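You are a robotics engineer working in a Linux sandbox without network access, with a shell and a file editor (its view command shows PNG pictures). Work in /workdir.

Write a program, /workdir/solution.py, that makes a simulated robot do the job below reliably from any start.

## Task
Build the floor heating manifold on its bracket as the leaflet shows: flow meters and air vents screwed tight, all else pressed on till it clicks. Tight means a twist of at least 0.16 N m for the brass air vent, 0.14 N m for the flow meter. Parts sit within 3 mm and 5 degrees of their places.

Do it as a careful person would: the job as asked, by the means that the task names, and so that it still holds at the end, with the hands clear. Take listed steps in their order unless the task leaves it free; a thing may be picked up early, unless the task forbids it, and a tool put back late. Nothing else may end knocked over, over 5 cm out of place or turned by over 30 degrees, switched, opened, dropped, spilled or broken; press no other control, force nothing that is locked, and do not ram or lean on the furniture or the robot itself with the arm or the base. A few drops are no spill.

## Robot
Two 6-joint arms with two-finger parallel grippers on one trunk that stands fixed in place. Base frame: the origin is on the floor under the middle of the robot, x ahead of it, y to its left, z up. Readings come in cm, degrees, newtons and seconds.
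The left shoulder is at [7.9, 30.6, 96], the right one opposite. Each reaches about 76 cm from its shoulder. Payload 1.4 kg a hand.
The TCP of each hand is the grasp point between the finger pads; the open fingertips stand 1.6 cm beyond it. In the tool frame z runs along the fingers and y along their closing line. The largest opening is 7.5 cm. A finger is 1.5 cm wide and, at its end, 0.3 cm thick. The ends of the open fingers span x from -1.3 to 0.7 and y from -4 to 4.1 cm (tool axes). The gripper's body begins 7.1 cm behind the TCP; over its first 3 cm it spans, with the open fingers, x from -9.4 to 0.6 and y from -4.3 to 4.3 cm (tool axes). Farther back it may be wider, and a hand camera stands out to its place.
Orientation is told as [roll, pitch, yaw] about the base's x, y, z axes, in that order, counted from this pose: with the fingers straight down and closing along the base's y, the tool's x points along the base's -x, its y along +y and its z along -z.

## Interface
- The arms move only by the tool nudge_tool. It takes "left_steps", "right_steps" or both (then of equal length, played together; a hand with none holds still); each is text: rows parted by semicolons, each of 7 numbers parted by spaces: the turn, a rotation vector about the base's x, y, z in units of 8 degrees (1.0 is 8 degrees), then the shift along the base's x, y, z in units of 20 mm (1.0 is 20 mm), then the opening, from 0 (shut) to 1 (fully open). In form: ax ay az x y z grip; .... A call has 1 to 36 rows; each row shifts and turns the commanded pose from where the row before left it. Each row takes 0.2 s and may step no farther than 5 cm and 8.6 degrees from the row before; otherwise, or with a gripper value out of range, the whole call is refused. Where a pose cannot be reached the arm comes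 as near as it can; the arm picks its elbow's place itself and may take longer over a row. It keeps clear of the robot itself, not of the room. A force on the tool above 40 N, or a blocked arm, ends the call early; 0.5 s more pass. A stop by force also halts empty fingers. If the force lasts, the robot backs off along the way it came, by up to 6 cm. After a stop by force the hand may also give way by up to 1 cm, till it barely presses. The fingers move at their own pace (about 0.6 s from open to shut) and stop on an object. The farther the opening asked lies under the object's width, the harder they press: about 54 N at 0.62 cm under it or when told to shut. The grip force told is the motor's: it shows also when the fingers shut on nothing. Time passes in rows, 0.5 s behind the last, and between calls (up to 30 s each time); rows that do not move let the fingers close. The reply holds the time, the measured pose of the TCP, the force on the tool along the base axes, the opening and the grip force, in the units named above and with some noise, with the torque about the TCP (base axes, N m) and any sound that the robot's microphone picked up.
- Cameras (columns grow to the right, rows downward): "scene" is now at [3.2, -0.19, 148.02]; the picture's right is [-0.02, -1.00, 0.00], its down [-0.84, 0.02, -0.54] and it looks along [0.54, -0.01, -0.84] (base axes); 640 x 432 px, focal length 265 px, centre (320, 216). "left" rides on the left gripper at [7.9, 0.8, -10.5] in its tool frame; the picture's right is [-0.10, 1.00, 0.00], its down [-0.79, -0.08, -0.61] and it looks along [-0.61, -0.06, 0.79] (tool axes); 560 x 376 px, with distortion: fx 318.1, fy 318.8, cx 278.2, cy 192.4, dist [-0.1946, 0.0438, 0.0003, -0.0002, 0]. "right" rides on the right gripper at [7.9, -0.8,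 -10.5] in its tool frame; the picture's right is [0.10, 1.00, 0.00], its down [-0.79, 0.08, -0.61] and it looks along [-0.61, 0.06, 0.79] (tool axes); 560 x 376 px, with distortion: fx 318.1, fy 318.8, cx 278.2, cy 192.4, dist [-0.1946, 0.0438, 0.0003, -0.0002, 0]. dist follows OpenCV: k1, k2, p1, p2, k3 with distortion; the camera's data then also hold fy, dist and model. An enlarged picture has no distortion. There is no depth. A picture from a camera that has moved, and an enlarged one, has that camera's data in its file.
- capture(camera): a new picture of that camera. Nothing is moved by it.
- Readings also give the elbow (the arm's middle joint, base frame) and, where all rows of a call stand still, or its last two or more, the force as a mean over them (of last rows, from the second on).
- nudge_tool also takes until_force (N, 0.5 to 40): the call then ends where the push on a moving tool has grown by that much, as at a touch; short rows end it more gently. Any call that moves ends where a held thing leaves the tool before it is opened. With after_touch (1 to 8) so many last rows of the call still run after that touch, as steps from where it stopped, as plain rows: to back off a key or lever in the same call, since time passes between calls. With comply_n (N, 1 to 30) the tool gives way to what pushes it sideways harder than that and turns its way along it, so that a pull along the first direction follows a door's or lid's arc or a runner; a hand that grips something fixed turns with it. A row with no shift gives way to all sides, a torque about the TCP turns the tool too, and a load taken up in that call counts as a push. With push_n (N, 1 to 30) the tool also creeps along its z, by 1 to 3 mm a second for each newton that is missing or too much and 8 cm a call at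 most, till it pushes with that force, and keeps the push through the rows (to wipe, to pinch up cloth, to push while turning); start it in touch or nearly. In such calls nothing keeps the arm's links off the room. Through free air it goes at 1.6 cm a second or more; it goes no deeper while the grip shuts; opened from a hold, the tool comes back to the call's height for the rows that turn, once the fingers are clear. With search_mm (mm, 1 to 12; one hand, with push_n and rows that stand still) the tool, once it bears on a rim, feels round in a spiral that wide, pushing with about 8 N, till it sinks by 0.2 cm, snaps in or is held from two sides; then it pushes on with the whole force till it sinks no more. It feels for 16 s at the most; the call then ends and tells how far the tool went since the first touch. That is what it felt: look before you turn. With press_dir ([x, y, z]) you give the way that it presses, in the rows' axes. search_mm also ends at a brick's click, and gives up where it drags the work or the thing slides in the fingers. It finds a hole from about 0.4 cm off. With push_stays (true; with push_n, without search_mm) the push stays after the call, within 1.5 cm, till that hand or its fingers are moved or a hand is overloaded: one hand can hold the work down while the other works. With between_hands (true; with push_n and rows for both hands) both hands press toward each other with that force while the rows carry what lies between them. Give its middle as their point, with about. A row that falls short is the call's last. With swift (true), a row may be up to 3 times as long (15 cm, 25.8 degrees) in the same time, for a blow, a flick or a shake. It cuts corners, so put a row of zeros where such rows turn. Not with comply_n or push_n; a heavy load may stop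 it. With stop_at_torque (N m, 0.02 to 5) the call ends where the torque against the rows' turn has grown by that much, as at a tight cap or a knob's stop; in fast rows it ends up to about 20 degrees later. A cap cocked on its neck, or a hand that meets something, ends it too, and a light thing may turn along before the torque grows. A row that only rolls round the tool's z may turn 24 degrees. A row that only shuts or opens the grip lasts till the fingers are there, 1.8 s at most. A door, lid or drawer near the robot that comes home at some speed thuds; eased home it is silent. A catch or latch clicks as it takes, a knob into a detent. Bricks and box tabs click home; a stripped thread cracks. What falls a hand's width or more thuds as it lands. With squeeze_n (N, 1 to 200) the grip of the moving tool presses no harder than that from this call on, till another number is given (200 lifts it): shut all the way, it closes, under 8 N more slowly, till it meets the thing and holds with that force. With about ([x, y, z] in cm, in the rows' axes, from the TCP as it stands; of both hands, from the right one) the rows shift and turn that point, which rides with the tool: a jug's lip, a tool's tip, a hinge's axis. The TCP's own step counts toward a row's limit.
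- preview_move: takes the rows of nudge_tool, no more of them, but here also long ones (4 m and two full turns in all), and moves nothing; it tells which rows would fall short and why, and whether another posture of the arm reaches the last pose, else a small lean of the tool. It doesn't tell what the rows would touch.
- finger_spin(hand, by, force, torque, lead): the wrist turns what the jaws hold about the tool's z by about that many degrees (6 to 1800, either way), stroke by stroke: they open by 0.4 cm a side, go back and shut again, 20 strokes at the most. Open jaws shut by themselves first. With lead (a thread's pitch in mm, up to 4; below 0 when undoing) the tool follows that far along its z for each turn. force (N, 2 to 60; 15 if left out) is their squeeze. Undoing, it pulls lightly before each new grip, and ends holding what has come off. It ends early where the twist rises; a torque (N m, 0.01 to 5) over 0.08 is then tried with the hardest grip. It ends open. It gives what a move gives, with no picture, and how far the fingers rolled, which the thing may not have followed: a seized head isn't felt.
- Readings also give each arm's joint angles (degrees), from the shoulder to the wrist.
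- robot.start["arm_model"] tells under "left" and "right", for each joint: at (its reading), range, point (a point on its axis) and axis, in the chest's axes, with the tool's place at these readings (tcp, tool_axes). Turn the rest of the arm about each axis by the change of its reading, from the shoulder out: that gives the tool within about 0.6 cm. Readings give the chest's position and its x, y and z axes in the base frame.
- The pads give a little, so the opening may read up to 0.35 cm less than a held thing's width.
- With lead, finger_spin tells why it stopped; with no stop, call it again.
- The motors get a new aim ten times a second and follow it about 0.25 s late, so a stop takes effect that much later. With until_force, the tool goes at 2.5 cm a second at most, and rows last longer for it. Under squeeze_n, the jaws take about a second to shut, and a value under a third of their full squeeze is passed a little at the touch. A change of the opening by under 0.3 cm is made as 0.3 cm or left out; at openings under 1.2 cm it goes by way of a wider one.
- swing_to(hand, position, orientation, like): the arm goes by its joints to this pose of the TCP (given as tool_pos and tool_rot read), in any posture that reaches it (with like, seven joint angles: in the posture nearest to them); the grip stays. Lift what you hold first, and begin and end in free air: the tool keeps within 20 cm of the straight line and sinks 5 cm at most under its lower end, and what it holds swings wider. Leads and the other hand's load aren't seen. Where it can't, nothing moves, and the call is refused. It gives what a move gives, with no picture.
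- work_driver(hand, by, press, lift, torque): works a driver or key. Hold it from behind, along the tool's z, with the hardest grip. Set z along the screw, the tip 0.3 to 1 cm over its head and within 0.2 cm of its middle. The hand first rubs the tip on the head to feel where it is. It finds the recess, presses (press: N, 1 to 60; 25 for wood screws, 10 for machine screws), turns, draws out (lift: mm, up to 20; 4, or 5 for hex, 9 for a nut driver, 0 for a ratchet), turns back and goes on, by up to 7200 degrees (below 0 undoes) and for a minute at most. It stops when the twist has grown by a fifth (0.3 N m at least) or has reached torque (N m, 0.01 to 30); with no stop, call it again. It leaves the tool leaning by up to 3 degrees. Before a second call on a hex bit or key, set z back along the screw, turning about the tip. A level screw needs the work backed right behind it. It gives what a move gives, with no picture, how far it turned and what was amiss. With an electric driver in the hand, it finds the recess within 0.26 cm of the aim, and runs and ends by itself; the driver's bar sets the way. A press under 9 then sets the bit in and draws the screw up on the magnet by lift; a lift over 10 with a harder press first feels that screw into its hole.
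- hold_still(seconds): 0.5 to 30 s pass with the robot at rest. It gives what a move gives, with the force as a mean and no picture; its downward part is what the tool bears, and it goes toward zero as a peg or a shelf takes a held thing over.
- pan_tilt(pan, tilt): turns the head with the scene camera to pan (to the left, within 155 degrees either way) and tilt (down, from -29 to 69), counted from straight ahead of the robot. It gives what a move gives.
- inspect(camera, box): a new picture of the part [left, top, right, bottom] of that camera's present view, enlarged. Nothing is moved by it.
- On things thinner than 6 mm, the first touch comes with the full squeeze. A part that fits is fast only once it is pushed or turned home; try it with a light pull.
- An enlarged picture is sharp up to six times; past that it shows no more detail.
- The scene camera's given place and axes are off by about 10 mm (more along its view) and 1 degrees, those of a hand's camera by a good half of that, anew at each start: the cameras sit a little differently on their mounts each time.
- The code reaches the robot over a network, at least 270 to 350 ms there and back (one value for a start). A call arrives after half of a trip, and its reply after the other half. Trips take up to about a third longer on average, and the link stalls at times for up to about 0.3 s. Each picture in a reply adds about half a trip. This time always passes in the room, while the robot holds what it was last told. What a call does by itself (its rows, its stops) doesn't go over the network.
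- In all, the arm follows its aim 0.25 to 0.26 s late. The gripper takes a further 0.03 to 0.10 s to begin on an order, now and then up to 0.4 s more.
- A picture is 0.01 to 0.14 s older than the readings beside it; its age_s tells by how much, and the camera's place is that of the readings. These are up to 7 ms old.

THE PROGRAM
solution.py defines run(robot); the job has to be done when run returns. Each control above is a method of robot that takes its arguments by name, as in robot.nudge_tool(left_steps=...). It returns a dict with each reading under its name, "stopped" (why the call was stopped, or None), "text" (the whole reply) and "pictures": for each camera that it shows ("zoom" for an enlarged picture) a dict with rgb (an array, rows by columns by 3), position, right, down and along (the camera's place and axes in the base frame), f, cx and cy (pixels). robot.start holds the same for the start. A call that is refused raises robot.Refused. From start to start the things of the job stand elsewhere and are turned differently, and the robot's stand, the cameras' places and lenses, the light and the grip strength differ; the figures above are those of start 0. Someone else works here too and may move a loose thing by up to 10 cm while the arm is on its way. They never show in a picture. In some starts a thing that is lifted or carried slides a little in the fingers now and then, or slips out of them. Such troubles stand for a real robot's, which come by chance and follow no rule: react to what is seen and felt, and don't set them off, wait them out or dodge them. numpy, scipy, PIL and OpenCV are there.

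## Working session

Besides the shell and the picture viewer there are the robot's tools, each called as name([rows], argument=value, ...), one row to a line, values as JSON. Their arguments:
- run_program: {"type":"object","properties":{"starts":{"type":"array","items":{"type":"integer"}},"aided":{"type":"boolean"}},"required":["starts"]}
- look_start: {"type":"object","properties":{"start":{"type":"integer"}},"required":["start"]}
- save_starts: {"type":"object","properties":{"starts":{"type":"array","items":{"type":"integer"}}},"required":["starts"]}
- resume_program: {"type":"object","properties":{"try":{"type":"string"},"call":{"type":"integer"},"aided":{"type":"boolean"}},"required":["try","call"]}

Start 0 reads:
time: 0.0
left_tool_pos: [29.97, 39.14, 100.14]
left_tool_rot: [0.4, 0.7, 0.5]
left_force: [-0.2, -1.1, -0.1]
left_torque: [0.0, 0.04, 0.01]
left_gripper_width: 7.51
left_finger_force: 0.1
left_joint angles: [-17.6, 6.2, 0.0, 93.3, 81.0, 90.5, -17.1]
left_elbow: [10.59, 31.5, 122.19]
right_tool_pos: [29.05, -26.81, 100.35]
right_tool_rot: [0.4, -0.3, 0.4]
right_force: [0.9, 0.0, 0.7]
right_torque: [-0.02, -0.03, -0.05]
right_gripper_width: 7.51
right_finger_force: 0.0
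right_joint angles: [6.5, 0.8, 0.0, 98.4, 80.5, 89.6, 6.1]
right_elbow: [8.39, -29.71, 122.4]
chest position: [-0.02, -0.01, 95.97]
chest axes: [[1.0, 0.0, 0.0], [0.0, 1.0, 0.0], [0.0, 0.0, 1.0]]
head pan, tilt: [-1.4, 57.2]
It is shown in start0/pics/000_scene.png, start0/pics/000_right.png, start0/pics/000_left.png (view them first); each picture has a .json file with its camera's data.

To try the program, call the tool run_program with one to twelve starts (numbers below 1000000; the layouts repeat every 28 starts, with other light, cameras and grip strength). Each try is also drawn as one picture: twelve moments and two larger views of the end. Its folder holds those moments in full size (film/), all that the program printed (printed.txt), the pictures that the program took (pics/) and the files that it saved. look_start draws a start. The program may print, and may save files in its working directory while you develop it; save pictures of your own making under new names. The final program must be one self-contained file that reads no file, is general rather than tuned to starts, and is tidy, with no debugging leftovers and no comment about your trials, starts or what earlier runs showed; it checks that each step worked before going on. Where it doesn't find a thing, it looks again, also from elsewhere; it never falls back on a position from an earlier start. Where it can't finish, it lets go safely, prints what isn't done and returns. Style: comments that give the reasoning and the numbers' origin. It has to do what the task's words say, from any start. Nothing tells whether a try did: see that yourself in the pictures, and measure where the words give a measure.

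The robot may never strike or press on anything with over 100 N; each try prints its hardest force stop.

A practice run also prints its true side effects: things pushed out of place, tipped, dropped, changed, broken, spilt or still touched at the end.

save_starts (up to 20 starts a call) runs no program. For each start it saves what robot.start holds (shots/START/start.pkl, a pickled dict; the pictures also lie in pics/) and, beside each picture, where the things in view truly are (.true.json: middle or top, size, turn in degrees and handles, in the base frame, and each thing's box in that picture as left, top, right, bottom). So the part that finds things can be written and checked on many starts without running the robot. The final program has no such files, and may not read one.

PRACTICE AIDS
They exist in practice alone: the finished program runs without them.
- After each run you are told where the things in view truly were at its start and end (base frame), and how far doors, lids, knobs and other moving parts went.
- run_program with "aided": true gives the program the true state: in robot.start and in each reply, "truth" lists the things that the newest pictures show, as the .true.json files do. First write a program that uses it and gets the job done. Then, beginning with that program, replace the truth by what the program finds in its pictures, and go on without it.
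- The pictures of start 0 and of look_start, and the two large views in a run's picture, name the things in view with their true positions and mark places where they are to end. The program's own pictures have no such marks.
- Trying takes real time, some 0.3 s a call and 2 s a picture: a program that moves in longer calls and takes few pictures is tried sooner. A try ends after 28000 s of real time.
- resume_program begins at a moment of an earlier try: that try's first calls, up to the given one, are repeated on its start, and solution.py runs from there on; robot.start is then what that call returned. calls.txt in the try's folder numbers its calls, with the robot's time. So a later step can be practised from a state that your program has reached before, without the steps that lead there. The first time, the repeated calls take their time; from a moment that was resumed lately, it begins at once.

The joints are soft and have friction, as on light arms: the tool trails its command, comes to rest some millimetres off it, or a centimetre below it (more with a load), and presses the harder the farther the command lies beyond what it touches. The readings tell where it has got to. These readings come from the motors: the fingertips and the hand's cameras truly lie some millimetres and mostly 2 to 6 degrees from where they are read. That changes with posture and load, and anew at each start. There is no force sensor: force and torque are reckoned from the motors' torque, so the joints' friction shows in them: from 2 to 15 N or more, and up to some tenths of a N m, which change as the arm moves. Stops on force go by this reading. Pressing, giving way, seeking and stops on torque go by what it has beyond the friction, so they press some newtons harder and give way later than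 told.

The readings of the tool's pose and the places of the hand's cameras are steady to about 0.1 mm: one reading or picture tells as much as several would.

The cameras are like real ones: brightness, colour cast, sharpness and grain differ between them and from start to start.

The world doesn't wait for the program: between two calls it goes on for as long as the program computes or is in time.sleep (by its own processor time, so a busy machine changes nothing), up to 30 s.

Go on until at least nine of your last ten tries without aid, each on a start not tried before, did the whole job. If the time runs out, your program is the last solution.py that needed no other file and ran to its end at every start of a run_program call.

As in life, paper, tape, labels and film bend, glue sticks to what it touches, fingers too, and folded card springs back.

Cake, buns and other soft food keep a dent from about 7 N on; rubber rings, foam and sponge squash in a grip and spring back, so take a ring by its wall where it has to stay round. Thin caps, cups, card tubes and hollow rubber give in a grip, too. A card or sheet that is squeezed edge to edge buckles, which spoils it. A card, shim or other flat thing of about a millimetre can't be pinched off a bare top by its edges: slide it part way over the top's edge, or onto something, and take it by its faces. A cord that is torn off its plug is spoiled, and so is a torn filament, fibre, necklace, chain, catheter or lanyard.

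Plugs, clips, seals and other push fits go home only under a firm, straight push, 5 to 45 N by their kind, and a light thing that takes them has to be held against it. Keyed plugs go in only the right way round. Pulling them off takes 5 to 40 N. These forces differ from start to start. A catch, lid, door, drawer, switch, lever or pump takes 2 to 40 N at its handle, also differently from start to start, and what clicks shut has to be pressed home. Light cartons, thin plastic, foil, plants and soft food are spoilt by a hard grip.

```bash
cd /workdir; ls -laR . | head -50; cat start0/pics/*.json; nproc; free -g; python3 -c "import sys, numpy, scipy, cv2, PIL; print(sys.version, numpy.__version__, scipy.__version__, cv2.__version__, PIL.__version__)"
```

```text
.:
total 16
drwxr-xr-x  4 agent agent 4096 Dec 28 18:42 .
drwxr-xr-x 22 root  root  4096 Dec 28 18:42 ..
drwxr-xr-x  2 agent agent 4096 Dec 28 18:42 pics
drwxr-xr-x  3 agent agent 4096 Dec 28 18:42 start0

./pics:
total 8
drwxr-xr-x 2 agent agent 4096 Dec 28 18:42 .
drwxr-xr-x 4 agent agent 4096 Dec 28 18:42 ..

./start0:
total 12
drwxr-xr-x 3 agent agent 4096 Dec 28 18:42 .
drwxr-xr-x 4 agent agent 4096 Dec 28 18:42 ..
drwxr-xr-x 2 agent agent 4096 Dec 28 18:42 pics

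./start0/pics:
total 1000
drwxr-xr-x 2 agent agent   4096 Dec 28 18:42 .
drwxr-xr-x 3 agent agent   4096 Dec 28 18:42 ..
-rw-r--r-- 1 agent agent    275 Jan  1  1970 000_left.json
-rw-r--r-- 1 agent agent 277437 Jan  1  1970 000_left.png
-rw-r--r-- 1 agent agent    275 Jan  1  1970 000_right.json
-rw-r--r-- 1 agent agent 285220 Jan  1  1970 000_right.png
-rw-r--r-- 1 agent agent    192 Jan  1  1970 000_scene.json
-rw-r--r-- 1 agent agent 435833 Jan  1  1970 000_scene.png
{"position": [22.13, 39.78, 110.75], "right": [0.0863, 0.9963, 0.0047], "down": [0.795, -0.0718, 0.6023], "along": [0.6004, -0.0482, -0.7983], "f": 318.1, "cx": 278.2, "cy": 192.4, "fy": 318.8, "dist": [-0.1946, 0.0438, 0.0003, -0.0002, 0], "model": "radial", "age_s": 0.069}{"position": [21.1, -27.65, 110.81], "right": [-0.1066, 0.9943, 0.0062], "down": [0.7836, 0.0801, 0.6161], "along": [0.6121, 0.0705, -0.7877], "f": 318.1, "cx": 278.2, "cy": 192.4, "fy": 318.8, "dist": [-0.1946, 0.0438, 0.0003, -0.0002, 0], "model": "radial", "age_s": 0.095}{"position": [3.2, -0.19, 148.02], "right": [-0.0244, -0.9997, 0.0], "down": [-0.84, 0.0205, -0.5422], "along": [0.542, -0.0132, -0.8403], "f": 265.1, "cx": 320.0, "cy": 216.0, "age_s": 0.079}2
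               total        used        free      shared  buff/cache   available
Mem:               3           0           3           0           0           3
Swap:              0           0           0
3.13.15 (main, Aug  5 2026, 12:25:43) [GCC 15.3.0] 2.3.5 1.16.1 4.12.0 12.3.0
```

View /workdir/start0/pics/000_scene.png

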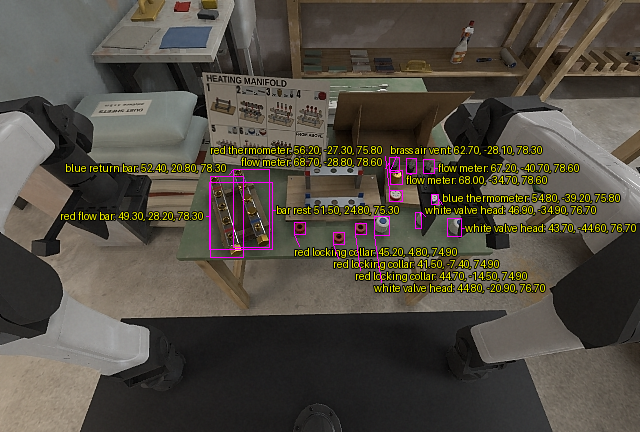

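View /workdir/start0/pics/000_right.png

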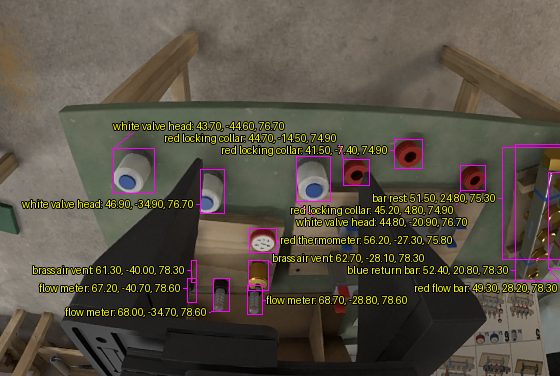

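View /workdir/start0/pics/000_left.png

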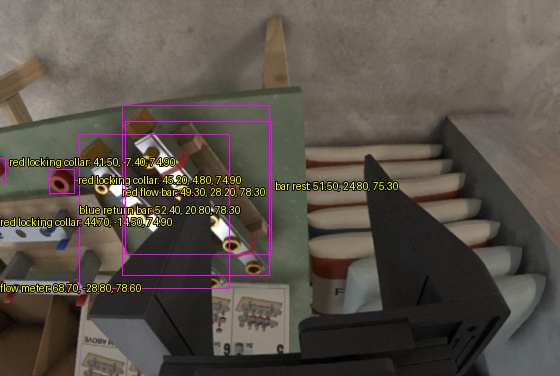

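save_starts(starts=[0,1,2,3,4,5,6,7,8,9,10,11,12,13])

```text
shots/0: start.pkl, pics/000_scene.true.json, pics/000_right.true.json, pics/000_left.true.json
shots/1: start.pkl, pics/000_scene.true.json, pics/000_right.true.json, pics/000_left.true.json
shots/2: start.pkl, pics/000_scene.true.json, pics/000_right.true.json, pics/000_left.true.json
shots/3: start.pkl, pics/000_scene.true.json, pics/000_right.true.json, pics/000_left.true.json
shots/4: start.pkl, pics/000_scene.true.json, pics/000_right.true.json, pics/000_left.true.json
shots/5: start.pkl, pics/000_scene.true.json, pics/000_right.true.json, pics/000_left.true.json
shots/6: start.pkl, pics/000_scene.true.json, pics/000_right.true.json, pics/000_left.true.json
shots/7: start.pkl, pics/000_scene.true.json, pics/000_right.true.json, pics/000_left.true.json
shots/8: start.pkl, pics/000_scene.true.json, pics/000_right.true.json, pics/000_left.true.json
shots/9: start.pkl, pics/000_scene.true.json, pics/000_right.true.json, pics/000_left.true.json
shots/10: start.pkl, pics/000_scene.true.json, pics/000_right.true.json, pics/000_left.true.json
shots/11: start.pkl, pics/000_scene.true.json, pics/000_right.true.json, pics/000_left.true.json
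shots/12: start.pkl, pics/000_scene.true.json, pics/000_right.true.json, pics/000_left.true.json
shots/13: start.pkl, pics/000_scene.true.json, pics/000_right.true.json, pics/000_left.true.json
```

look_start(start=1)

```text
time: 0.0
left_tool_pos: [27.01, 4.85, 100.37]
left_tool_rot: [-0.1, -0.5, -0.6]
left_force: [0.3, 0.1, -0.4]
left_torque: [0.02, 0.0, -0.01]
left_gripper_width: 7.51
left_finger_force: 0.1
left_joint angles: [44.9, 19.1, 0.0, 76.7, 83.8, 90.3, 44.3]
left_elbow: [13.5, 22.5, 120.9]
right_tool_pos: [20.01, -51.82, 100.36]
right_tool_rot: [-0.4, -0.1, -0.5]
right_force: [-1.5, 0.0, 0.5]
right_torque: [0.01, 0.05, 0.02]
right_gripper_width: 7.51
right_finger_force: 0.1
right_joint angles: [-49.8, 2.8, 0.0, 96.4, 80.5, 90.2, -49.2]
right_elbow: [8.11, -32.5, 122.41]
chest position: [-0.0, 0.02, 96.01]
chest axes: [[1.0, 0.0, 0.0], [0.0, 1.0, 0.0], [0.0, 0.0, 1.0]]
head pan, tilt: [-6.0, 55.9]
pictures: runs/002_start1/pics/000_scene.png, runs/002_start1/pics/000_right.png, runs/002_start1/pics/000_left.png
```

```bash
cd /workdir; ls -R shots/0 runs; cat shots/0/pics/000_scene.true.json; echo; python3 -c "
import pickle
d=pickle.load(open('shots/0/start.pkl','rb'))
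for k,v in d.items():
    if k=='pictures':
        for c,p in v.items(): print(c,{a:(b.shape if hasattr(b,'shape') else b) for a,b in p.items()})
    else: print(k,repr(v))
"
```

```text
runs:
002_start1

runs/002_start1:
pics

runs/002_start1/pics:
000_left.json
000_left.png
000_right.json
000_right.png
000_scene.json
000_scene.png

shots/0:
pics
start.pkl

shots/0/pics:
000_left.json
000_left.png
000_left.true.json
000_right.json
000_right.png
000_right.true.json
000_scene.json
000_scene.png
000_scene.true.json
{"time_s": 0.0, "things": [{"name": "red flow bar", "centre": [49.3, 28.2, 78.3], "size": [30.9, 3.5, 7.1], "yaw": 23.0, "tilt": 0, "foot_top_z": [74.8, 81.9], "box": [210, 176, 243, 257]}, {"name": "blue return bar", "centre": [52.4, 20.8, 78.3], "size": [30.9, 3.5, 7.1], "yaw": 23.0, "tilt": 0, "foot_top_z": [74.8, 81.9], "box": [233, 169, 269, 247]}, {"name": "flow meter", "centre": [68.7, -28.8, 78.6], "size": [2.6, 2.6, 6.4], "yaw": -97.0, "tilt": 0, "foot_top_z": [75.4, 81.8], "box": [389, 157, 399, 172]}, {"name": "flow meter", "centre": [68.0, -34.7, 78.6], "size": [2.6, 2.6, 6.4], "yaw": -97.0, "tilt": 0, "foot_top_z": [75.4, 81.8], "box": [406, 158, 416, 173]}, {"name": "flow meter", "centre": [67.2, -40.7, 78.6], "size": [2.6, 2.6, 6.4], "yaw": -97.0, "tilt": 0, "foot_top_z": [75.4, 81.8], "box": [423, 159, 434, 173]}, {"name": "red locking collar", "centre": [45.2, 4.8, 74.9], "size": [3.2, 3.2, 1.8], "yaw": -81.0, "tilt": 0, "foot_top_z": [74.0, 75.8], "box": [294, 222, 305, 234]}, {"name": "red locking collar", "centre": [41.5, -7.4, 74.9], "size": [3.2, 3.2, 1.8], "yaw": -108.0, "tilt": 0, "foot_top_z": [74.0, 75.8], "box": [333, 232, 344, 244]}, {"name": "red locking collar", "centre": [44.7, -14.5, 74.9], "size": [3.2, 3.2, 1.8], "yaw": -66.0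, "tilt": 0, "foot_top_z": [74.0, 75.8], "box": [355, 223, 366, 234]}, {"name": "brass air vent", "centre": [62.7, -28.1, 78.3], "size": [3.3, 3.3, 5.8], "yaw": -97.0, "tilt": 0, "foot_top_z": [75.4, 81.2], "box": [390, 170, 402, 184]}, {"name": "brass air vent", "centre": [61.3, -40.0, 78.3], "size": [3.3, 3.3, 5.8], "yaw": -97.0, "tilt": 0, "foot_top_z": [75.4, 81.2]}, {"name": "white valve head", "centre": [44.8, -20.9, 76.7], "size": [4.0, 4.0, 5.4], "yaw": -63.0, "tilt": 0, "foot_top_z": [74.0, 79.4], "box": [374, 216, 389, 235]}, {"name": "white valve head", "centre": [46.9, -34.9, 76.7], "size": [4.0, 4.0, 5.4], "yaw": -100.0, "tilt": 0, "foot_top_z": [74.0, 79.4], "box": [415, 212, 421, 228]}, {"name": "white valve head", "centre": [43.7, -44.6, 76.7], "size": [4.0, 4.0, 5.4], "yaw": -88.0, "tilt": 0, "foot_top_z": [74.0, 79.4], "box": [447, 218, 461, 236]}, {"name": "red thermometer", "centre": [56.2, -27.3, 75.8], "size": [4.0, 4.0, 3.3], "yaw": -97.0, "tilt": 0, "foot_top_z": [74.2, 77.5], "box": [389, 190, 402, 201]}, {"name": "blue thermometer", "centre": [54.8, -39.2, 75.8], "size": [4.0, 4.0, 3.3], "yaw": -97.0, "tilt": 0, "foot_top_z": [74.2, 77.5], "box": [431, 194, 438, 204]}, {"name": "bar rest", "centre": [51.5, 24.8, 75.3], "size": [15.0, 22.0, 2.6], "yaw": -67.0, "tilt": 0, "foot_top_z": [74.0, 76.6], "box": [209, 182, 272, 249]}]}
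stopped None
text 'time: 0.0\nleft_tool_pos: [29.97, 39.14, 100.14]\nleft_tool_rot: [0.4, 0.7, 0.5]\nleft_force: [-0.2, -1.1, -0.1]\nleft_torque: [0.0, 0.04, 0.01]\nleft_gripper_width: 7.51\nleft_finger_force: 0.1\nleft_joint angles: [-17.6, 6.2, 0.0, 93.3, 81.0, 90.5, -17.1]\nleft_elbow: [10.59, 31.5, 122.19]\nright_tool_pos: [29.05, -26.81, 100.35]\nright_tool_rot: [0.4, -0.3, 0.4]\nright_force: [0.9, 0.0, 0.7]\nright_torque: [-0.02, -0.03, -0.05]\nright_gripper_width: 7.51\nright_finger_force: 0.0\nright_joint angles: [6.5, 0.8, 0.0, 98.4, 80.5, 89.6, 6.1]\nright_elbow: [8.39, -29.71, 122.4]\nchest position: [-0.02, -0.01, 95.97]\nchest axes: [[1.0, 0.0, 0.0], [0.0, 1.0, 0.0], [0.0, 0.0, 1.0]]\nhead pan, tilt: [-1.4, 57.2]'
time 0.0
left_tool_pos [29.97, 39.14, 100.14]
left_tool_rot [0.4, 0.7, 0.5]
left_force [-0.2, -1.1, -0.1]
left_torque [0.0, 0.04, 0.01]
left_gripper_width 7.51
left_finger_force 0.1
left_joint angles [-17.6, 6.2, 0.0, 93.3, 81.0, 90.5, -17.1]
left_elbow [10.59, 31.5, 122.19]
right_tool_pos [29.05, -26.81, 100.35]
right_tool_rot [0.4, -0.3, 0.4]
right_force [0.9, 0.0, 0.7]
right_torque [-0.02, -0.03, -0.05]
right_gripper_width 7.51
right_finger_force 0.0
right_joint angles [6.5, 0.8, 0.0, 98.4, 80.5, 89.6, 6.1]
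right_elbow [8.39, -29.71, 122.4]
chest position [-0.02, -0.01, 95.97]
chest axes [[1.0, 0.0, 0.0], [0.0, 1.0, 0.0], [0.0, 0.0, 1.0]]
head pan, tilt [-1.4, 57.2]
scene {'position': (3,), 'right': (3,), 'down': (3,), 'along': (3,), 'f': 265.1, 'cx': 320.0, 'cy': 216.0, 'age_s': 0.079, 'rgb': (432, 640, 3)}
right {'position': (3,), 'right': (3,), 'down': (3,), 'along': (3,), 'f': 318.1, 'cx': 278.2, 'cy': 192.4, 'fy': 318.8, 'dist': (5,), 'model': 'radial', 'age_s': 0.095, 'rgb': (376, 560, 3)}
left {'position': (3,), 'right': (3,), 'down': (3,), 'along': (3,), 'f': 318.1, 'cx': 278.2, 'cy': 192.4, 'fy': 318.8, 'dist': (5,), 'model': 'radial', 'age_s': 0.069, 'rgb': (376, 560, 3)}
arm_model {'left': {'at': [-17.65, 6.25, 0.0, 93.26, 81.02, 90.53, -17.1], 'range': [[-148.0, 173.0], [-88.0, 118.0], [0.0, 0.0], [2.0, 175.0], [-88.0, 88.0], [2.0, 178.0], [-118.0, 118.0]], 'point': [[6.0, 30.0, -4.09], [7.91, 30.6, 0.0], [7.91, 30.6, 0.0], [10.64, 31.47, 26.24], [34.61, 39.1, 28.12], [38.31, 40.28, 20.68], [34.51, 39.1, 17.19]], 'axis': [[0.0, 0.0, -1.0], [-0.3031, 0.953, 0.0], [0.0, 0.0, 0.0], [-0.3031, 0.953, 0.0], [-0.3031, 0.953, 0.0], [0.9529, 0.3031, -0.0092], [0.0116, -0.006, 0.9999]], 'slides': [False, False, False, False, False, False, False], 'tcp': [29.96, 39.14, 4.14], 'tool_axes': [[-0.9999, -0.0094, 0.0115], [-0.0094, 0.9999, 0.0062], [-0.0116, 0.006, -0.9999]]}, 'right': {'at': [6.51, 0.81, 0.0, 98.4, 80.47, 89.63, 6.09], 'range': [[-148.0, 173.0], [-88.0, 118.0], [0.0, 0.0], [2.0, 175.0], [-88.0, 88.0], [2.0, 178.0], [-118.0, 118.0]], 'point': [[6.0, -30.0, -4.09], [7.99, -29.77, 0.0], [7.99, -29.77, 0.0], [8.36, -29.73, 26.4], [33.34, -26.88, 28.4], [37.31, -26.43, 21.02], [33.4, -26.85, 17.47]], 'axis': [[0.0, 0.0, 1.0], [-0.1133, 0.9936, 0.0], [0.0, 0.0, 0.0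], [-0.1133, 0.9936, 0.0], [-0.1133, 0.9936, 0.0], [-0.9935, -0.1133, -0.0056], [0.0048, 0.007, -1.0]], 'slides': [False, False, False, False, False, False, False], 'tcp': [29.06, -26.79, 4.35], 'tool_axes': [[-1.0, -0.0073, -0.0049], [-0.0073, 1.0, 0.0069], [0.0048, 0.007, -1.0]]}}
```

View /workdir/runs/002_start1/pics/000_scene.png

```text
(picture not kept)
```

```bash
cd /workdir; cat > solution.py <<'EOF'
def run(robot):
    print([m for m in dir(robot) if not m.startswith('_')])
    r = robot.inspect(camera="scene", box=[195, 65, 335, 175])
    print(r['text'], r.keys(), {k:(v.shape if hasattr(v,'shape') else v) for k,v in r['pictures']['zoom'].items()})
    for box in ([200,70,270,122],[262,72,332,124],[203,118,273,170],[262,118,332,170],[285,150,385,225],[200,160,290,260],[375,145,470,240],[285,210,400,255]):
        robot.inspect(camera="scene", box=box)
EOF
```

```text
(no output)
```

run_program(starts=[0], aided=true)

```text
start 0: the program ran to its end; ended at 4 s after 9 calls; force stops 0; side effects: none; picture: runs/003_start0/film.png
truly, at the start (base frame, cm): red flow bar middle [49.3, 28.2, 78.3], turned 23.0 degrees; blue return bar middle [52.4, 20.8, 78.3], turned 23.0 degrees; flow meter middle [68.7, -28.8, 78.6], turned -97.0 degrees; flow meter middle [68.0, -34.7, 78.6], turned -97.0 degrees; flow meter middle [67.2, -40.7, 78.6], turned -97.0 degrees; red locking collar middle [45.2, 4.8, 74.9], turned -81.0 degrees; red locking collar middle [41.5, -7.4, 74.9], turned -108.0 degrees; red locking collar middle [44.7, -14.5, 74.9], turned -66.0 degrees; brass air vent middle [62.7, -28.1, 78.3], turned -97.0 degrees; brass air vent middle [61.3, -40.0, 78.3], turned -97.0 degrees; white valve head middle [44.8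, -20.9, 76.7], turned -63.0 degrees; white valve head middle [46.9, -34.9, 76.7], turned -100.0 degrees; white valve head middle [43.7, -44.6, 76.7], turned -88.0 degrees; red thermometer middle [56.2, -27.3, 75.8], turned -97.0 degrees; blue thermometer middle [54.8, -39.2, 75.8], turned -97.0 degrees; bar rest middle [51.5, 24.8, 75.3], turned -67.0 degrees
truly, at the end (base frame, cm): red flow bar middle [49.3, 28.2, 78.3], turned 23.0 degrees; blue return bar middle [52.4, 20.8, 78.3], turned 23.0 degrees; flow meter middle [68.7, -28.8, 78.6], turned -97.0 degrees; flow meter middle [68.0, -34.7, 78.6], turned -97.0 degrees; flow meter middle [67.2, -40.7, 78.6], turned -97.0 degrees; red locking collar middle [45.2, 4.8, 74.9], turned -81.0 degrees; red locking collar middle [41.5, -7.4, 74.9], turned -108.0 degrees; red locking collar middle [44.7, -14.5, 74.9], turned -66.0 degrees; brass air vent middle [62.7, -28.1, 78.3], turned -97.0 degrees; brass air vent middle [61.3, -40.0, 78.3], turned -97.0 degrees; white valve head middle [44.8, -20.9, 76.7], turned -63.0 degrees; white valve head middle [46.9, -34.9, 76.7], turned -100.0 degrees; white valve head middle [43.7, -44.6, 76.7], turned -88.0 degrees; red thermometer middle [56.2, -27.3, 75.8], turned -97.0 degrees; blue thermometer middle [54.8, -39.2, 75.8], turned -97.0 degrees; bar rest middle [51.5, 24.8, 75.3], turned -67.0 degrees
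['Refused', 'start']
3.93 times; it has an f, cx and cy of its own dict_keys(['stopped', 'text', '3.93 times; it has an f, cx and cy of its own', 'truth', 'pictures']) {'position': (3,), 'right': (3,), 'down': (3,), 'along': (3,), 'f': 1041.1, 'cx': 536.0, 'cy': 593.0, 'age_s': 0.08, 'rgb': (432, 640, 3)}
```

```bash
cd /workdir; ls -R runs/003_start0; cat runs/003_start0/calls.txt; python3 -c "
from PIL import Image
import glob
for f in sorted(glob.glob('runs/003_start0/pics/*.png')): print(f, Image.open(f).size)"
```

```text
runs/003_start0:
calls.txt
film
film.png
pics
printed.txt
solution.py

runs/003_start0/film:
00_0s.png
01_0s.png
02_0s.png
03_0s.png
04_0s.png
05_0s.png
06_4s.png
07_4s.png
08_4s.png
09_4s.png
10_4s.png
11_4s.png

runs/003_start0/pics:
000_left.json
000_left.png
000_right.json
000_right.png
000_scene.json
000_scene.png
001_zoom.json
001_zoom.png
002_zoom.json
002_zoom.png
003_zoom.json
003_zoom.png
004_zoom.json
004_zoom.png
005_zoom.json
005_zoom.png
006_zoom.json
006_zoom.png
007_zoom.json
007_zoom.png
008_zoom.json
008_zoom.png
009_zoom.json
009_zoom.png
1 0.2 s inspect
2 0.6 s inspect
3 1.1 s inspect
4 1.5 s inspect
5 1.9 s inspect
6 2.4 s inspect
7 2.8 s inspect
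8 3.2 s inspect
9 3.7 s inspect
runs/003_start0/pics/000_left.png (560, 376)
runs/003_start0/pics/000_right.png (560, 376)
runs/003_start0/pics/000_scene.png (640, 432)
runs/003_start0/pics/001_zoom.png (640, 432)
runs/003_start0/pics/002_zoom.png (640, 432)
runs/003_start0/pics/003_zoom.png (640, 432)
runs/003_start0/pics/004_zoom.png (640, 432)
runs/003_start0/pics/005_zoom.png (640, 432)
runs/003_start0/pics/006_zoom.png (640, 432)
runs/003_start0/pics/007_zoom.png (640, 432)
runs/003_start0/pics/008_zoom.png (640, 432)
runs/003_start0/pics/009_zoom.png (640, 432)
```

View /workdir/runs/003_start0/film.png

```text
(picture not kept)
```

```bash
cd /workdir; mkdir -p tmp; cat > montage.py <<'EOF'
import sys
from PIL import Image, ImageDraw
def montage(files,out,cols=2,scale=1.0):
    ims=[Image.open(f).convert('RGB') for f in files]
    ims=[i.resize((int(i.width*scale),int(i.height*scale)),Image.LANCZOS) for i in ims]
    w=max(i.width for i in ims);h=max(i.height for i in ims)
    rows=(len(ims)+cols-1)//cols
    M=Image.new('RGB',(w*cols,h*rows))
    for k,i in enumerate(ims):
        ImageDraw.Draw(i).text((3,3),files[k].split('/')[-1] if 'shots' not in files[k] else files[k],fill=(255,255,0))
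        M.paste(i,((k%cols)*w,(k//cols)*h))
    M.save(out)
if __name__=='__main__':
    montage(sys.argv[4:],sys.argv[1],int(sys.argv[2]),float(sys.argv[3]))
EOF
P=runs/003_start0/pics; python3 montage.py tmp/a.png 2 1.3 $P/002_zoom.png $P/003_zoom.png $P/004_zoom.png $P/005_zoom.png;  python3 montage.py tmp/b.png 2 1.3 $P/006_zoom.png $P/007_zoom.png $P/008_zoom.png $P/009_zoom.png
```

```text
(no output)
```

View /workdir/tmp/a.png

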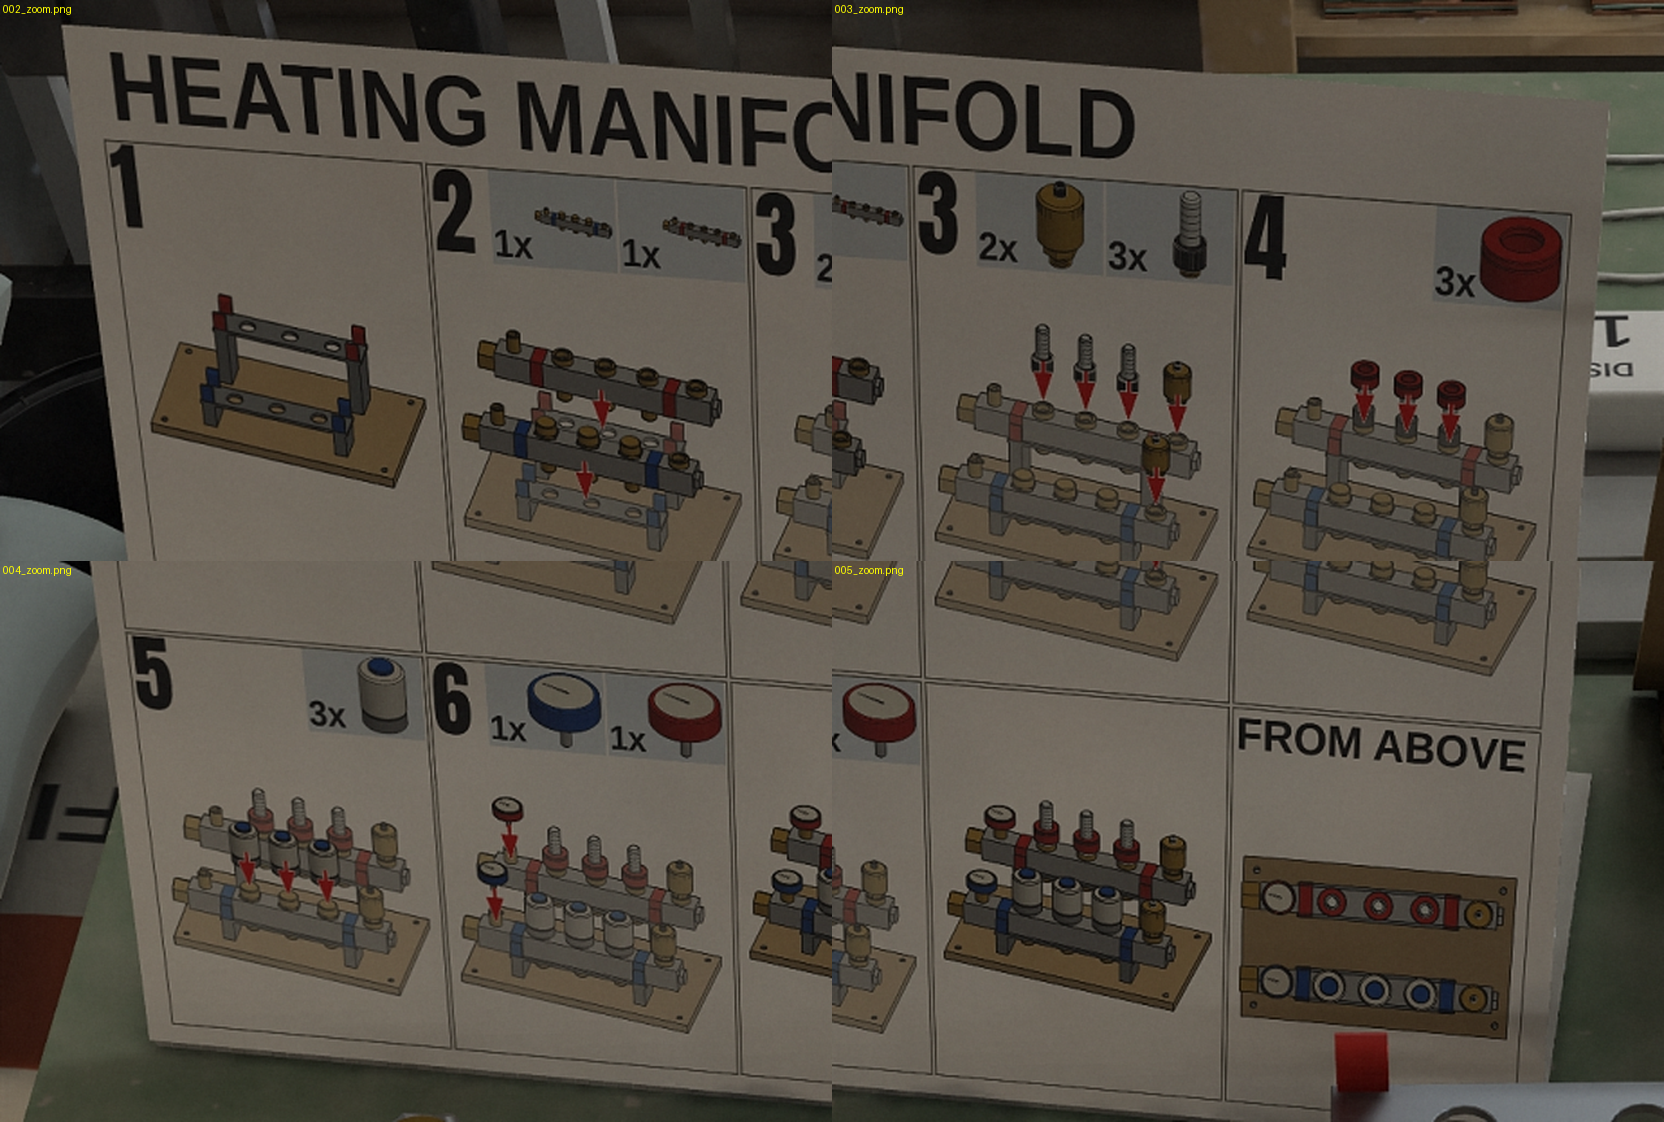

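View /workdir/tmp/b.png

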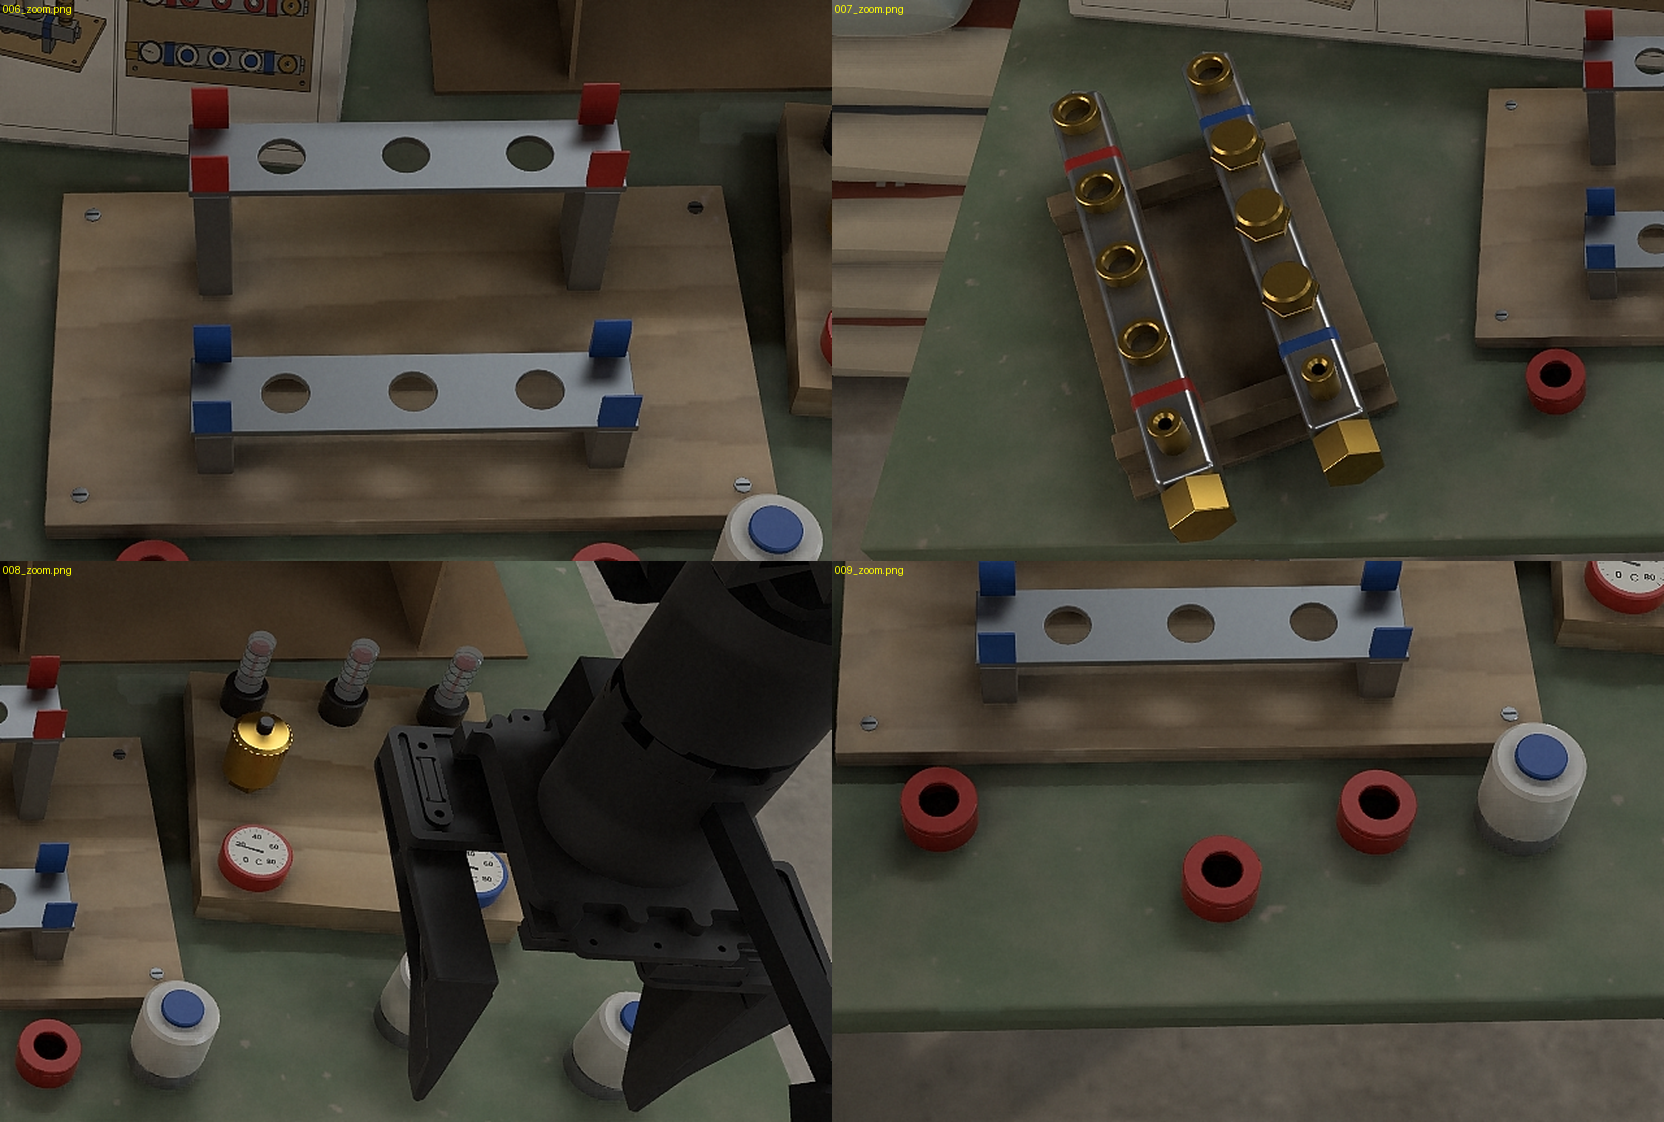

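save_starts(starts=[14,15,16,17])

```text
shots/14: start.pkl, pics/000_scene.true.json, pics/000_right.true.json, pics/000_left.true.json
shots/15: start.pkl, pics/000_scene.true.json, pics/000_right.true.json, pics/000_left.true.json
shots/16: start.pkl, pics/000_scene.true.json, pics/000_right.true.json, pics/000_left.true.json
shots/17: start.pkl, pics/000_scene.true.json, pics/000_right.true.json, pics/000_left.true.json
```

```bash
cd /workdir; python3 - <<'EOF'
from PIL import Image, ImageDraw
import json,pickle
M=Image.new('RGB',(1680,1400))
for s in range(14):
    im=Image.open(f'shots/{s}/pics/000_scene.png').crop((120,40,540,320)).resize((420,280))
    d=pickle.load(open(f'shots/{s}/start.pkl','rb'))
    im=Image.fromarray(d['pictures']['scene']['rgb']).crop((110,40,530,320))
    ImageDraw.Draw(im).text((3,3),str(s),fill=(255,255,0))
    M.paste(im,((s%4)*420,(s//4)*280))
    print(s,d['left_tool_pos'],d['left_tool_rot'],d['right_tool_pos'],d['right_tool_rot'],d['chest position'],d['head pan, tilt'],d['pictures']['scene']['f'],d['pictures']['right']['f'])
    T={}
    for c in ('scene','left','right'):
        for t in json.load(open(f'shots/{s}/pics/000_{c}.true.json'))['things']:
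            T[(t['name'],tuple(t['centre']))]=t
    print('   ',' | '.join(f"{k[0].split()[0][:3]}{k[0].split()[-1][:4]} {k[1][0]},{k[1][1]},{k[1][2]} {T[k]['yaw']:.0f}" for k in sorted(T)))
M.crop((0,0,1680,1120)).save('tmp/a.png')
EOF
```

```text
0 [29.97, 39.14, 100.14] [0.4, 0.7, 0.5] [29.05, -26.81, 100.35] [0.4, -0.3, 0.4] [-0.02, -0.01, 95.97] [-1.4, 57.2] 265.1 318.1
    barrest 51.5,24.8,75.3 -67 | blubar 52.4,20.8,78.3 23 | bluther 54.8,-39.2,75.8 -97 | bravent 61.3,-40.0,78.3 -97 | bravent 62.7,-28.1,78.3 -97 | flomete 67.2,-40.7,78.6 -97 | flomete 68.0,-34.7,78.6 -97 | flomete 68.7,-28.8,78.6 -97 | redbar 49.3,28.2,78.3 23 | redcoll 41.5,-7.4,74.9 -108 | redcoll 44.7,-14.5,74.9 -66 | redcoll 45.2,4.8,74.9 -81 | redther 56.2,-27.3,75.8 -97 | whihead 43.7,-44.6,76.7 -88 | whihead 44.8,-20.9,76.7 -63 | whihead 46.9,-34.9,76.7 -100
1 [27.01, 4.85, 100.37] [-0.1, -0.5, -0.6] [20.01, -51.82, 100.36] [-0.4, -0.1, -0.5] [-0.0, 0.02, 96.01] [-6.0, 55.9] 305.8 318.1
    barrest 54.7,18.8,75.3 -80 | blubar 54.7,14.7,78.3 10 | bluther 53.7,-43.0,75.8 -86 | bravent 59.4,-30.6,78.3 -86 | bravent 60.2,-42.5,78.3 -86 | flomete 65.4,-30.2,78.6 -86 | flomete 65.8,-36.1,78.6 -86 | flomete 66.2,-42.1,78.6 -86 | redbar 53.3,22.6,78.3 10 | redcoll 40.6,3.2,74.9 -101 | redcoll 42.6,-11.0,74.9 -109 | redcoll 42.8,-4.1,74.9 -114 | redther 52.9,-31.0,75.8 -86 | whihead 42.2,-22.3,76.7 -60 | whihead 43.1,-33.1,76.7 -110 | whihead 43.5,-40.4,76.7 -86
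2 [28.62, 41.69, 100.2] [0.1, 0.6, 0.6] [22.53, -49.67, 100.22] [-0.5, 0.0, -0.6] [0.0, -0.02, 95.98] [-16.5, 57.7] 243.2 318.1
    barrest 49.1,27.2,75.3 -93 | blubar 48.2,23.2,78.3 -3 | bluther 54.5,-33.4,75.8 -91 | bravent 61.0,-33.5,78.3 -91 | bravent 61.2,-21.5,78.3 -91 | flomete 67.0,-33.6,78.6 -91 | flomete 67.1,-27.6,78.6 -91 | flomete 67.2,-21.6,78.6 -91 | redbar 48.6,31.2,78.3 -3 | redcoll 42.3,12.3,74.9 -120 | redcoll 42.4,-11.0,74.9 -99 | redcoll 43.1,4.8,74.9 -106 | redther 54.7,-21.4,75.8 -91 | whihead 42.9,-38.0,76.7 -79 | whihead 45.4,-29.5,76.7 -112 | whihead 45.7,-22.6,76.7 -112
3 [30.87, 29.92, 100.31] [-0.4, -0.3, -0.4] [19.3, -52.25, 100.39] [-0.4, -0.2, -0.6] [0.01, -0.01, 96.0] [-15.9, 59.1] 268.8 318.1
    barrest 52.8,20.4,75.3 -88 | blubar 52.2,16.3,78.3 2 | bluther 50.2,-46.3,75.8 -75 | bravent 53.3,-33.0,78.3 -75 | bravent 56.4,-44.6,78.3 -75 | flomete 59.1,-31.5,78.6 -75 | flomete 60.7,-37.3,78.6 -75 | flomete 62.2,-43.0,78.6 -75 | redbar 51.9,24.3,78.3 2 | redcoll 39.7,-15.8,74.9 -67 | redcoll 40.1,1.6,74.9 -99 | redcoll 40.2,-7.5,74.9 -72 | redther 47.0,-34.7,75.8 -75 | whihead 35.7,-22.1,76.7 -92 | whihead 36.6,-39.1,76.7 -72 | whihead 38.9,-29.1,76.7 -70
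4 [29.12, 40.8, 100.2] [0.2, 0.7, 0.6] [21.75, -50.79, 100.32] [-0.5, 0.1, -0.6] [0.0, -0.01, 96.0] [5.0, 57.8] 287.7 318.1
    barrest 49.7,24.9,75.3 -84 | blubar 49.4,20.8,78.3 6 | bluther 55.2,-39.2,75.8 -90 | bravent 61.7,-39.3,78.3 -90 | bravent 61.7,-27.3,78.3 -90 | flomete 67.7,-39.3,78.6 -90 | flomete 67.7,-33.3,78.6 -90 | flomete 67.7,-27.3,78.6 -90 | redbar 48.6,28.8,78.3 6 | redcoll 42.6,9.0,74.9 -102 | redcoll 43.3,0.9,74.9 -68 | redcoll 43.5,-10.5,74.9 -61 | redther 55.2,-27.2,75.8 -90 | whihead 42.7,-28.9,76.7 -96 | whihead 45.4,-21.1,76.7 -65 | whihead 46.1,-35.6,76.7 -102
5 [27.05, 4.57, 100.38] [-0.1, -0.5, -0.6] [21.13, -51.19, 100.33] [-0.3, 0.0, -0.5] [0.01, 0.02, 95.99] [0.4, 47.4] 316.9 318.1
    barrest 54.5,28.9,75.3 -96 | blubar 53.3,25.0,78.3 -6 | bluther 54.2,-38.8,75.8 -81 | bravent 58.8,-25.9,78.3 -81 | bravent 60.6,-37.8,78.3 -81 | flomete 64.8,-25.0,78.6 -81 | flomete 65.7,-31.0,78.6 -81 | flomete 66.6,-36.9,78.6 -81 | redbar 54.1,33.0,78.3 -6 | redcoll 39.6,8.2,74.9 -91 | redcoll 43.9,-1.6,74.9 -109 | redcoll 45.1,-14.2,74.9 -80 | redther 52.4,-26.9,75.8 -81 | whihead 40.8,-39.0,76.7 -89 | whihead 42.2,-29.9,76.7 -81 | whihead 44.4,-21.7,76.7 -109
6 [29.06, 41.1, 100.08] [0.3, 0.6, 0.6] [21.86, -50.49, 100.33] [-0.4, 0.3, -0.5] [0.0, -0.0, 96.02] [-1.1, 48.7] 329.7 318.1
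    barrest 55.9,27.1,75.3 -95 | blubar 54.8,23.1,78.3 -5 | bluther 55.5,-35.3,75.8 -94 | bravent 62.0,-35.8,78.3 -94 | bravent 62.9,-23.9,78.3 -94 | flomete 68.0,-36.3,78.6 -94 | flomete 68.5,-30.3,78.6 -94 | flomete 68.9,-24.3,78.6 -94 | redbar 55.5,31.1,78.3 -5 | redcoll 41.7,4.5,74.9 -114 | redcoll 42.1,-12.8,74.9 -69 | redcoll 45.9,-1.7,74.9 -81 | redther 56.5,-23.4,75.8 -94 | whihead 41.3,-39.6,76.7 -79 | whihead 41.3,-20.8,76.7 -81 | whihead 48.1,-29.2,76.7 -70
7 [30.29, 38.36, 100.13] [0.3, 0.7, 0.6] [19.28, -52.28, 100.38] [-0.5, 0.2, -0.4] [0.0, 0.01, 95.99] [2.7, 58.6] 277.8 318.1
    barrest 49.5,17.3,75.3 -86 | blubar 49.0,13.2,78.3 4 | bluther 51.0,-41.3,75.8 -105 | bravent 57.3,-42.9,78.3 -105 | bravent 60.4,-31.3,78.3 -105 | flomete 63.1,-44.4,78.6 -105 | flomete 64.6,-38.6,78.6 -105 | flomete 66.2,-32.8,78.6 -105 | redbar 48.5,21.2,78.3 4 | redcoll 39.5,-3.9,74.9 -86 | redcoll 45.6,-7.5,74.9 -102 | redcoll 46.2,1.0,74.9 -59 | redther 54.1,-29.7,75.8 -105 | whihead 41.1,-33.7,76.7 -73 | whihead 42.4,-40.9,76.7 -87 | whihead 43.1,-20.9,76.7 -116
8 [26.99, 5.37, 100.38] [0.0, -0.7, -0.6] [30.63, -24.92, 103.29] [0.5, -0.3, 0.5] [-0.01, -0.0, 96.0] [-4.6, 57.8] 298.7 318.1
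    blubar 49.8,24.8,78.3 1 | bluther 52.7,-34.9,75.8 -96 | bravent 59.2,-35.5,78.3 -96 | bravent 60.3,-23.5,78.3 -96 | dribloc 59.5,-29.5,75.1 -96 | flomete 65.1,-36.1,78.6 -96 | flomete 65.7,-30.1,78.6 -96 | flomete 66.3,-24.1,78.6 -96 | redbar 49.7,32.8,78.3 1 | redcoll 40.2,5.5,74.9 -72 | redcoll 41.8,-8.6,74.9 -77 | redcoll 43.1,-0.6,74.9 -80 | redther 53.9,-22.9,75.8 -96 | whihead 41.6,-36.7,76.7 -65 | whihead 42.7,-27.4,76.7 -80 | whihead 45.3,-19.6,76.7 -119
9 [28.84, 41.79, 100.33] [0.2, 0.3, 0.6] [22.39, -49.74, 100.27] [-0.5, 0.1, -0.6] [-0.01, 0.01, 95.98] [6.2, 48.9] 250.6 318.1
    barrest 55.3,29.9,75.3 -96 | blubar 54.1,26.0,78.3 -6 | bluther 53.8,-37.1,75.8 -78 | bravent 57.6,-24.0,78.3 -78 | bravent 60.1,-35.8,78.3 -78 | flomete 63.5,-22.8,78.6 -78 | flomete 64.8,-28.6,78.6 -78 | flomete 66.0,-34.5,78.6 -78 | redbar 55.0,34.0,78.3 -6 | redcoll 42.8,13.6,74.9 -94 | redcoll 44.9,5.9,74.9 -113 | redcoll 46.0,-9.1,74.9 -101 | redther 51.3,-25.4,75.8 -78 | whihead 41.0,-40.0,76.7 -89 | whihead 41.2,-20.8,76.7 -102 | whihead 44.3,-29.8,76.7 -86
10 [26.44, 6.67, 100.42] [-0.6, 0.1, -0.4] [21.47, -50.93, 100.35] [-0.3, 0.5, -0.6] [0.02, -0.02, 95.98] [-8.6, 47.9] 302.2 318.1
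    barrest 56.2,25.3,75.3 -97 | blubar 54.9,21.4,78.3 -7 | bluther 57.0,-41.5,75.8 -69 | bravent 58.8,-28.0,78.3 -69 | bravent 63.0,-39.2,78.3 -69 | flomete 64.4,-25.8,78.6 -69 | flomete 66.5,-31.4,78.6 -69 | flomete 68.7,-37.0,78.6 -69 | redbar 55.9,29.3,78.3 -7 | redcoll 44.0,-13.1,74.9 -115 | redcoll 44.8,6.8,74.9 -77 | redcoll 46.4,-3.1,74.9 -91 | redther 52.7,-30.3,75.8 -69 | whihead 44.7,-30.4,76.7 -100 | whihead 45.0,-23.4,76.7 -92 | whihead 45.1,-38.9,76.7 -108
11 [30.81, 30.18, 100.31] [0.4, -0.2, -0.5] [19.4, -52.1, 100.32] [-0.4, 0.2, -0.6] [-0.02, 0.01, 96.01] [-15.1, 65.4] 330.0 318.1
    barrest 48.3,20.7,75.3 -69 | blubar 49.0,16.6,78.3 21 | bluther 45.4,-37.9,75.8 -94 | bravent 51.9,-38.4,78.3 -94 | bravent 52.6,-26.4,78.3 -94 | flomete 57.9,-38.7,78.6 -94 | flomete 58.2,-32.8,78.6 -94 | flomete 58.6,-26.8,78.6 -94 | redbar 46.1,24.1,78.3 21 | redcoll 37.8,-13.7,74.9 -86 | redcoll 40.3,-6.7,74.9 -96 | redcoll 40.6,3.5,74.9 -59 | redther 46.1,-26.0,75.8 -94 | whihead 35.5,-22.5,76.7 -78 | whihead 38.0,-43.7,76.7 -79 | whihead 38.6,-33.6,76.7 -79
12 [28.92, 41.2, 100.36] [0.1, 0.6, 0.6] [22.16, -50.55, 100.31] [-0.3, 0.0, -0.6] [-0.0, 0.0, 95.99] [-9.8, 63.3] 270.4 318.1
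    barrest 49.9,28.1,75.3 -91 | blubar 49.0,24.1,78.3 -1 | bluther 53.9,-38.3,75.8 -88 | bravent 59.9,-26.0,78.3 -88 | bravent 60.4,-38.0,78.3 -88 | flomete 65.9,-25.8,78.6 -88 | flomete 66.2,-31.8,78.6 -88 | flomete 66.4,-37.8,78.6 -88 | redbar 49.2,32.1,78.3 -1 | redcoll 44.3,-15.8,74.9 -120 | redcoll 44.7,4.8,74.9 -74 | redcoll 44.7,13.1,74.9 -116 | redther 53.4,-26.3,75.8 -88 | whihead 41.4,-23.0,76.7 -88 | whihead 46.7,-39.4,76.7 -76 | whihead 46.7,-30.3,76.7 -80
13 [29.93, 39.17, 100.2] [0.3, 0.7, 0.4] [30.39, -31.49, 100.36] [0.4, -0.4, 0.5] [0.02, 0.0, 95.99] [-12.8, 50.3] 325.3 318.1
    blubar 54.9,15.9,78.3 18 | bluther 52.4,-38.0,75.8 -102 | bravent 58.8,-39.3,78.3 -102 | bravent 61.2,-27.6,78.3 -102 | dribloc 59.8,-33.4,75.1 -102 | flomete 64.6,-40.6,78.6 -102 | flomete 65.9,-34.7,78.6 -102 | flomete 67.1,-28.8,78.6 -102 | redbar 52.4,23.5,78.3 18 | redcoll 44.3,-2.4,74.9 -92 | redcoll 44.6,-7.7,74.9 -82 | redcoll 45.0,3.7,74.9 -67 | redther 54.9,-26.2,75.8 -102 | whihead 40.3,-20.1,76.7 -74 | whihead 41.7,-40.3,76.7 -66 | whihead 45.4,-26.4,76.7 -94
```

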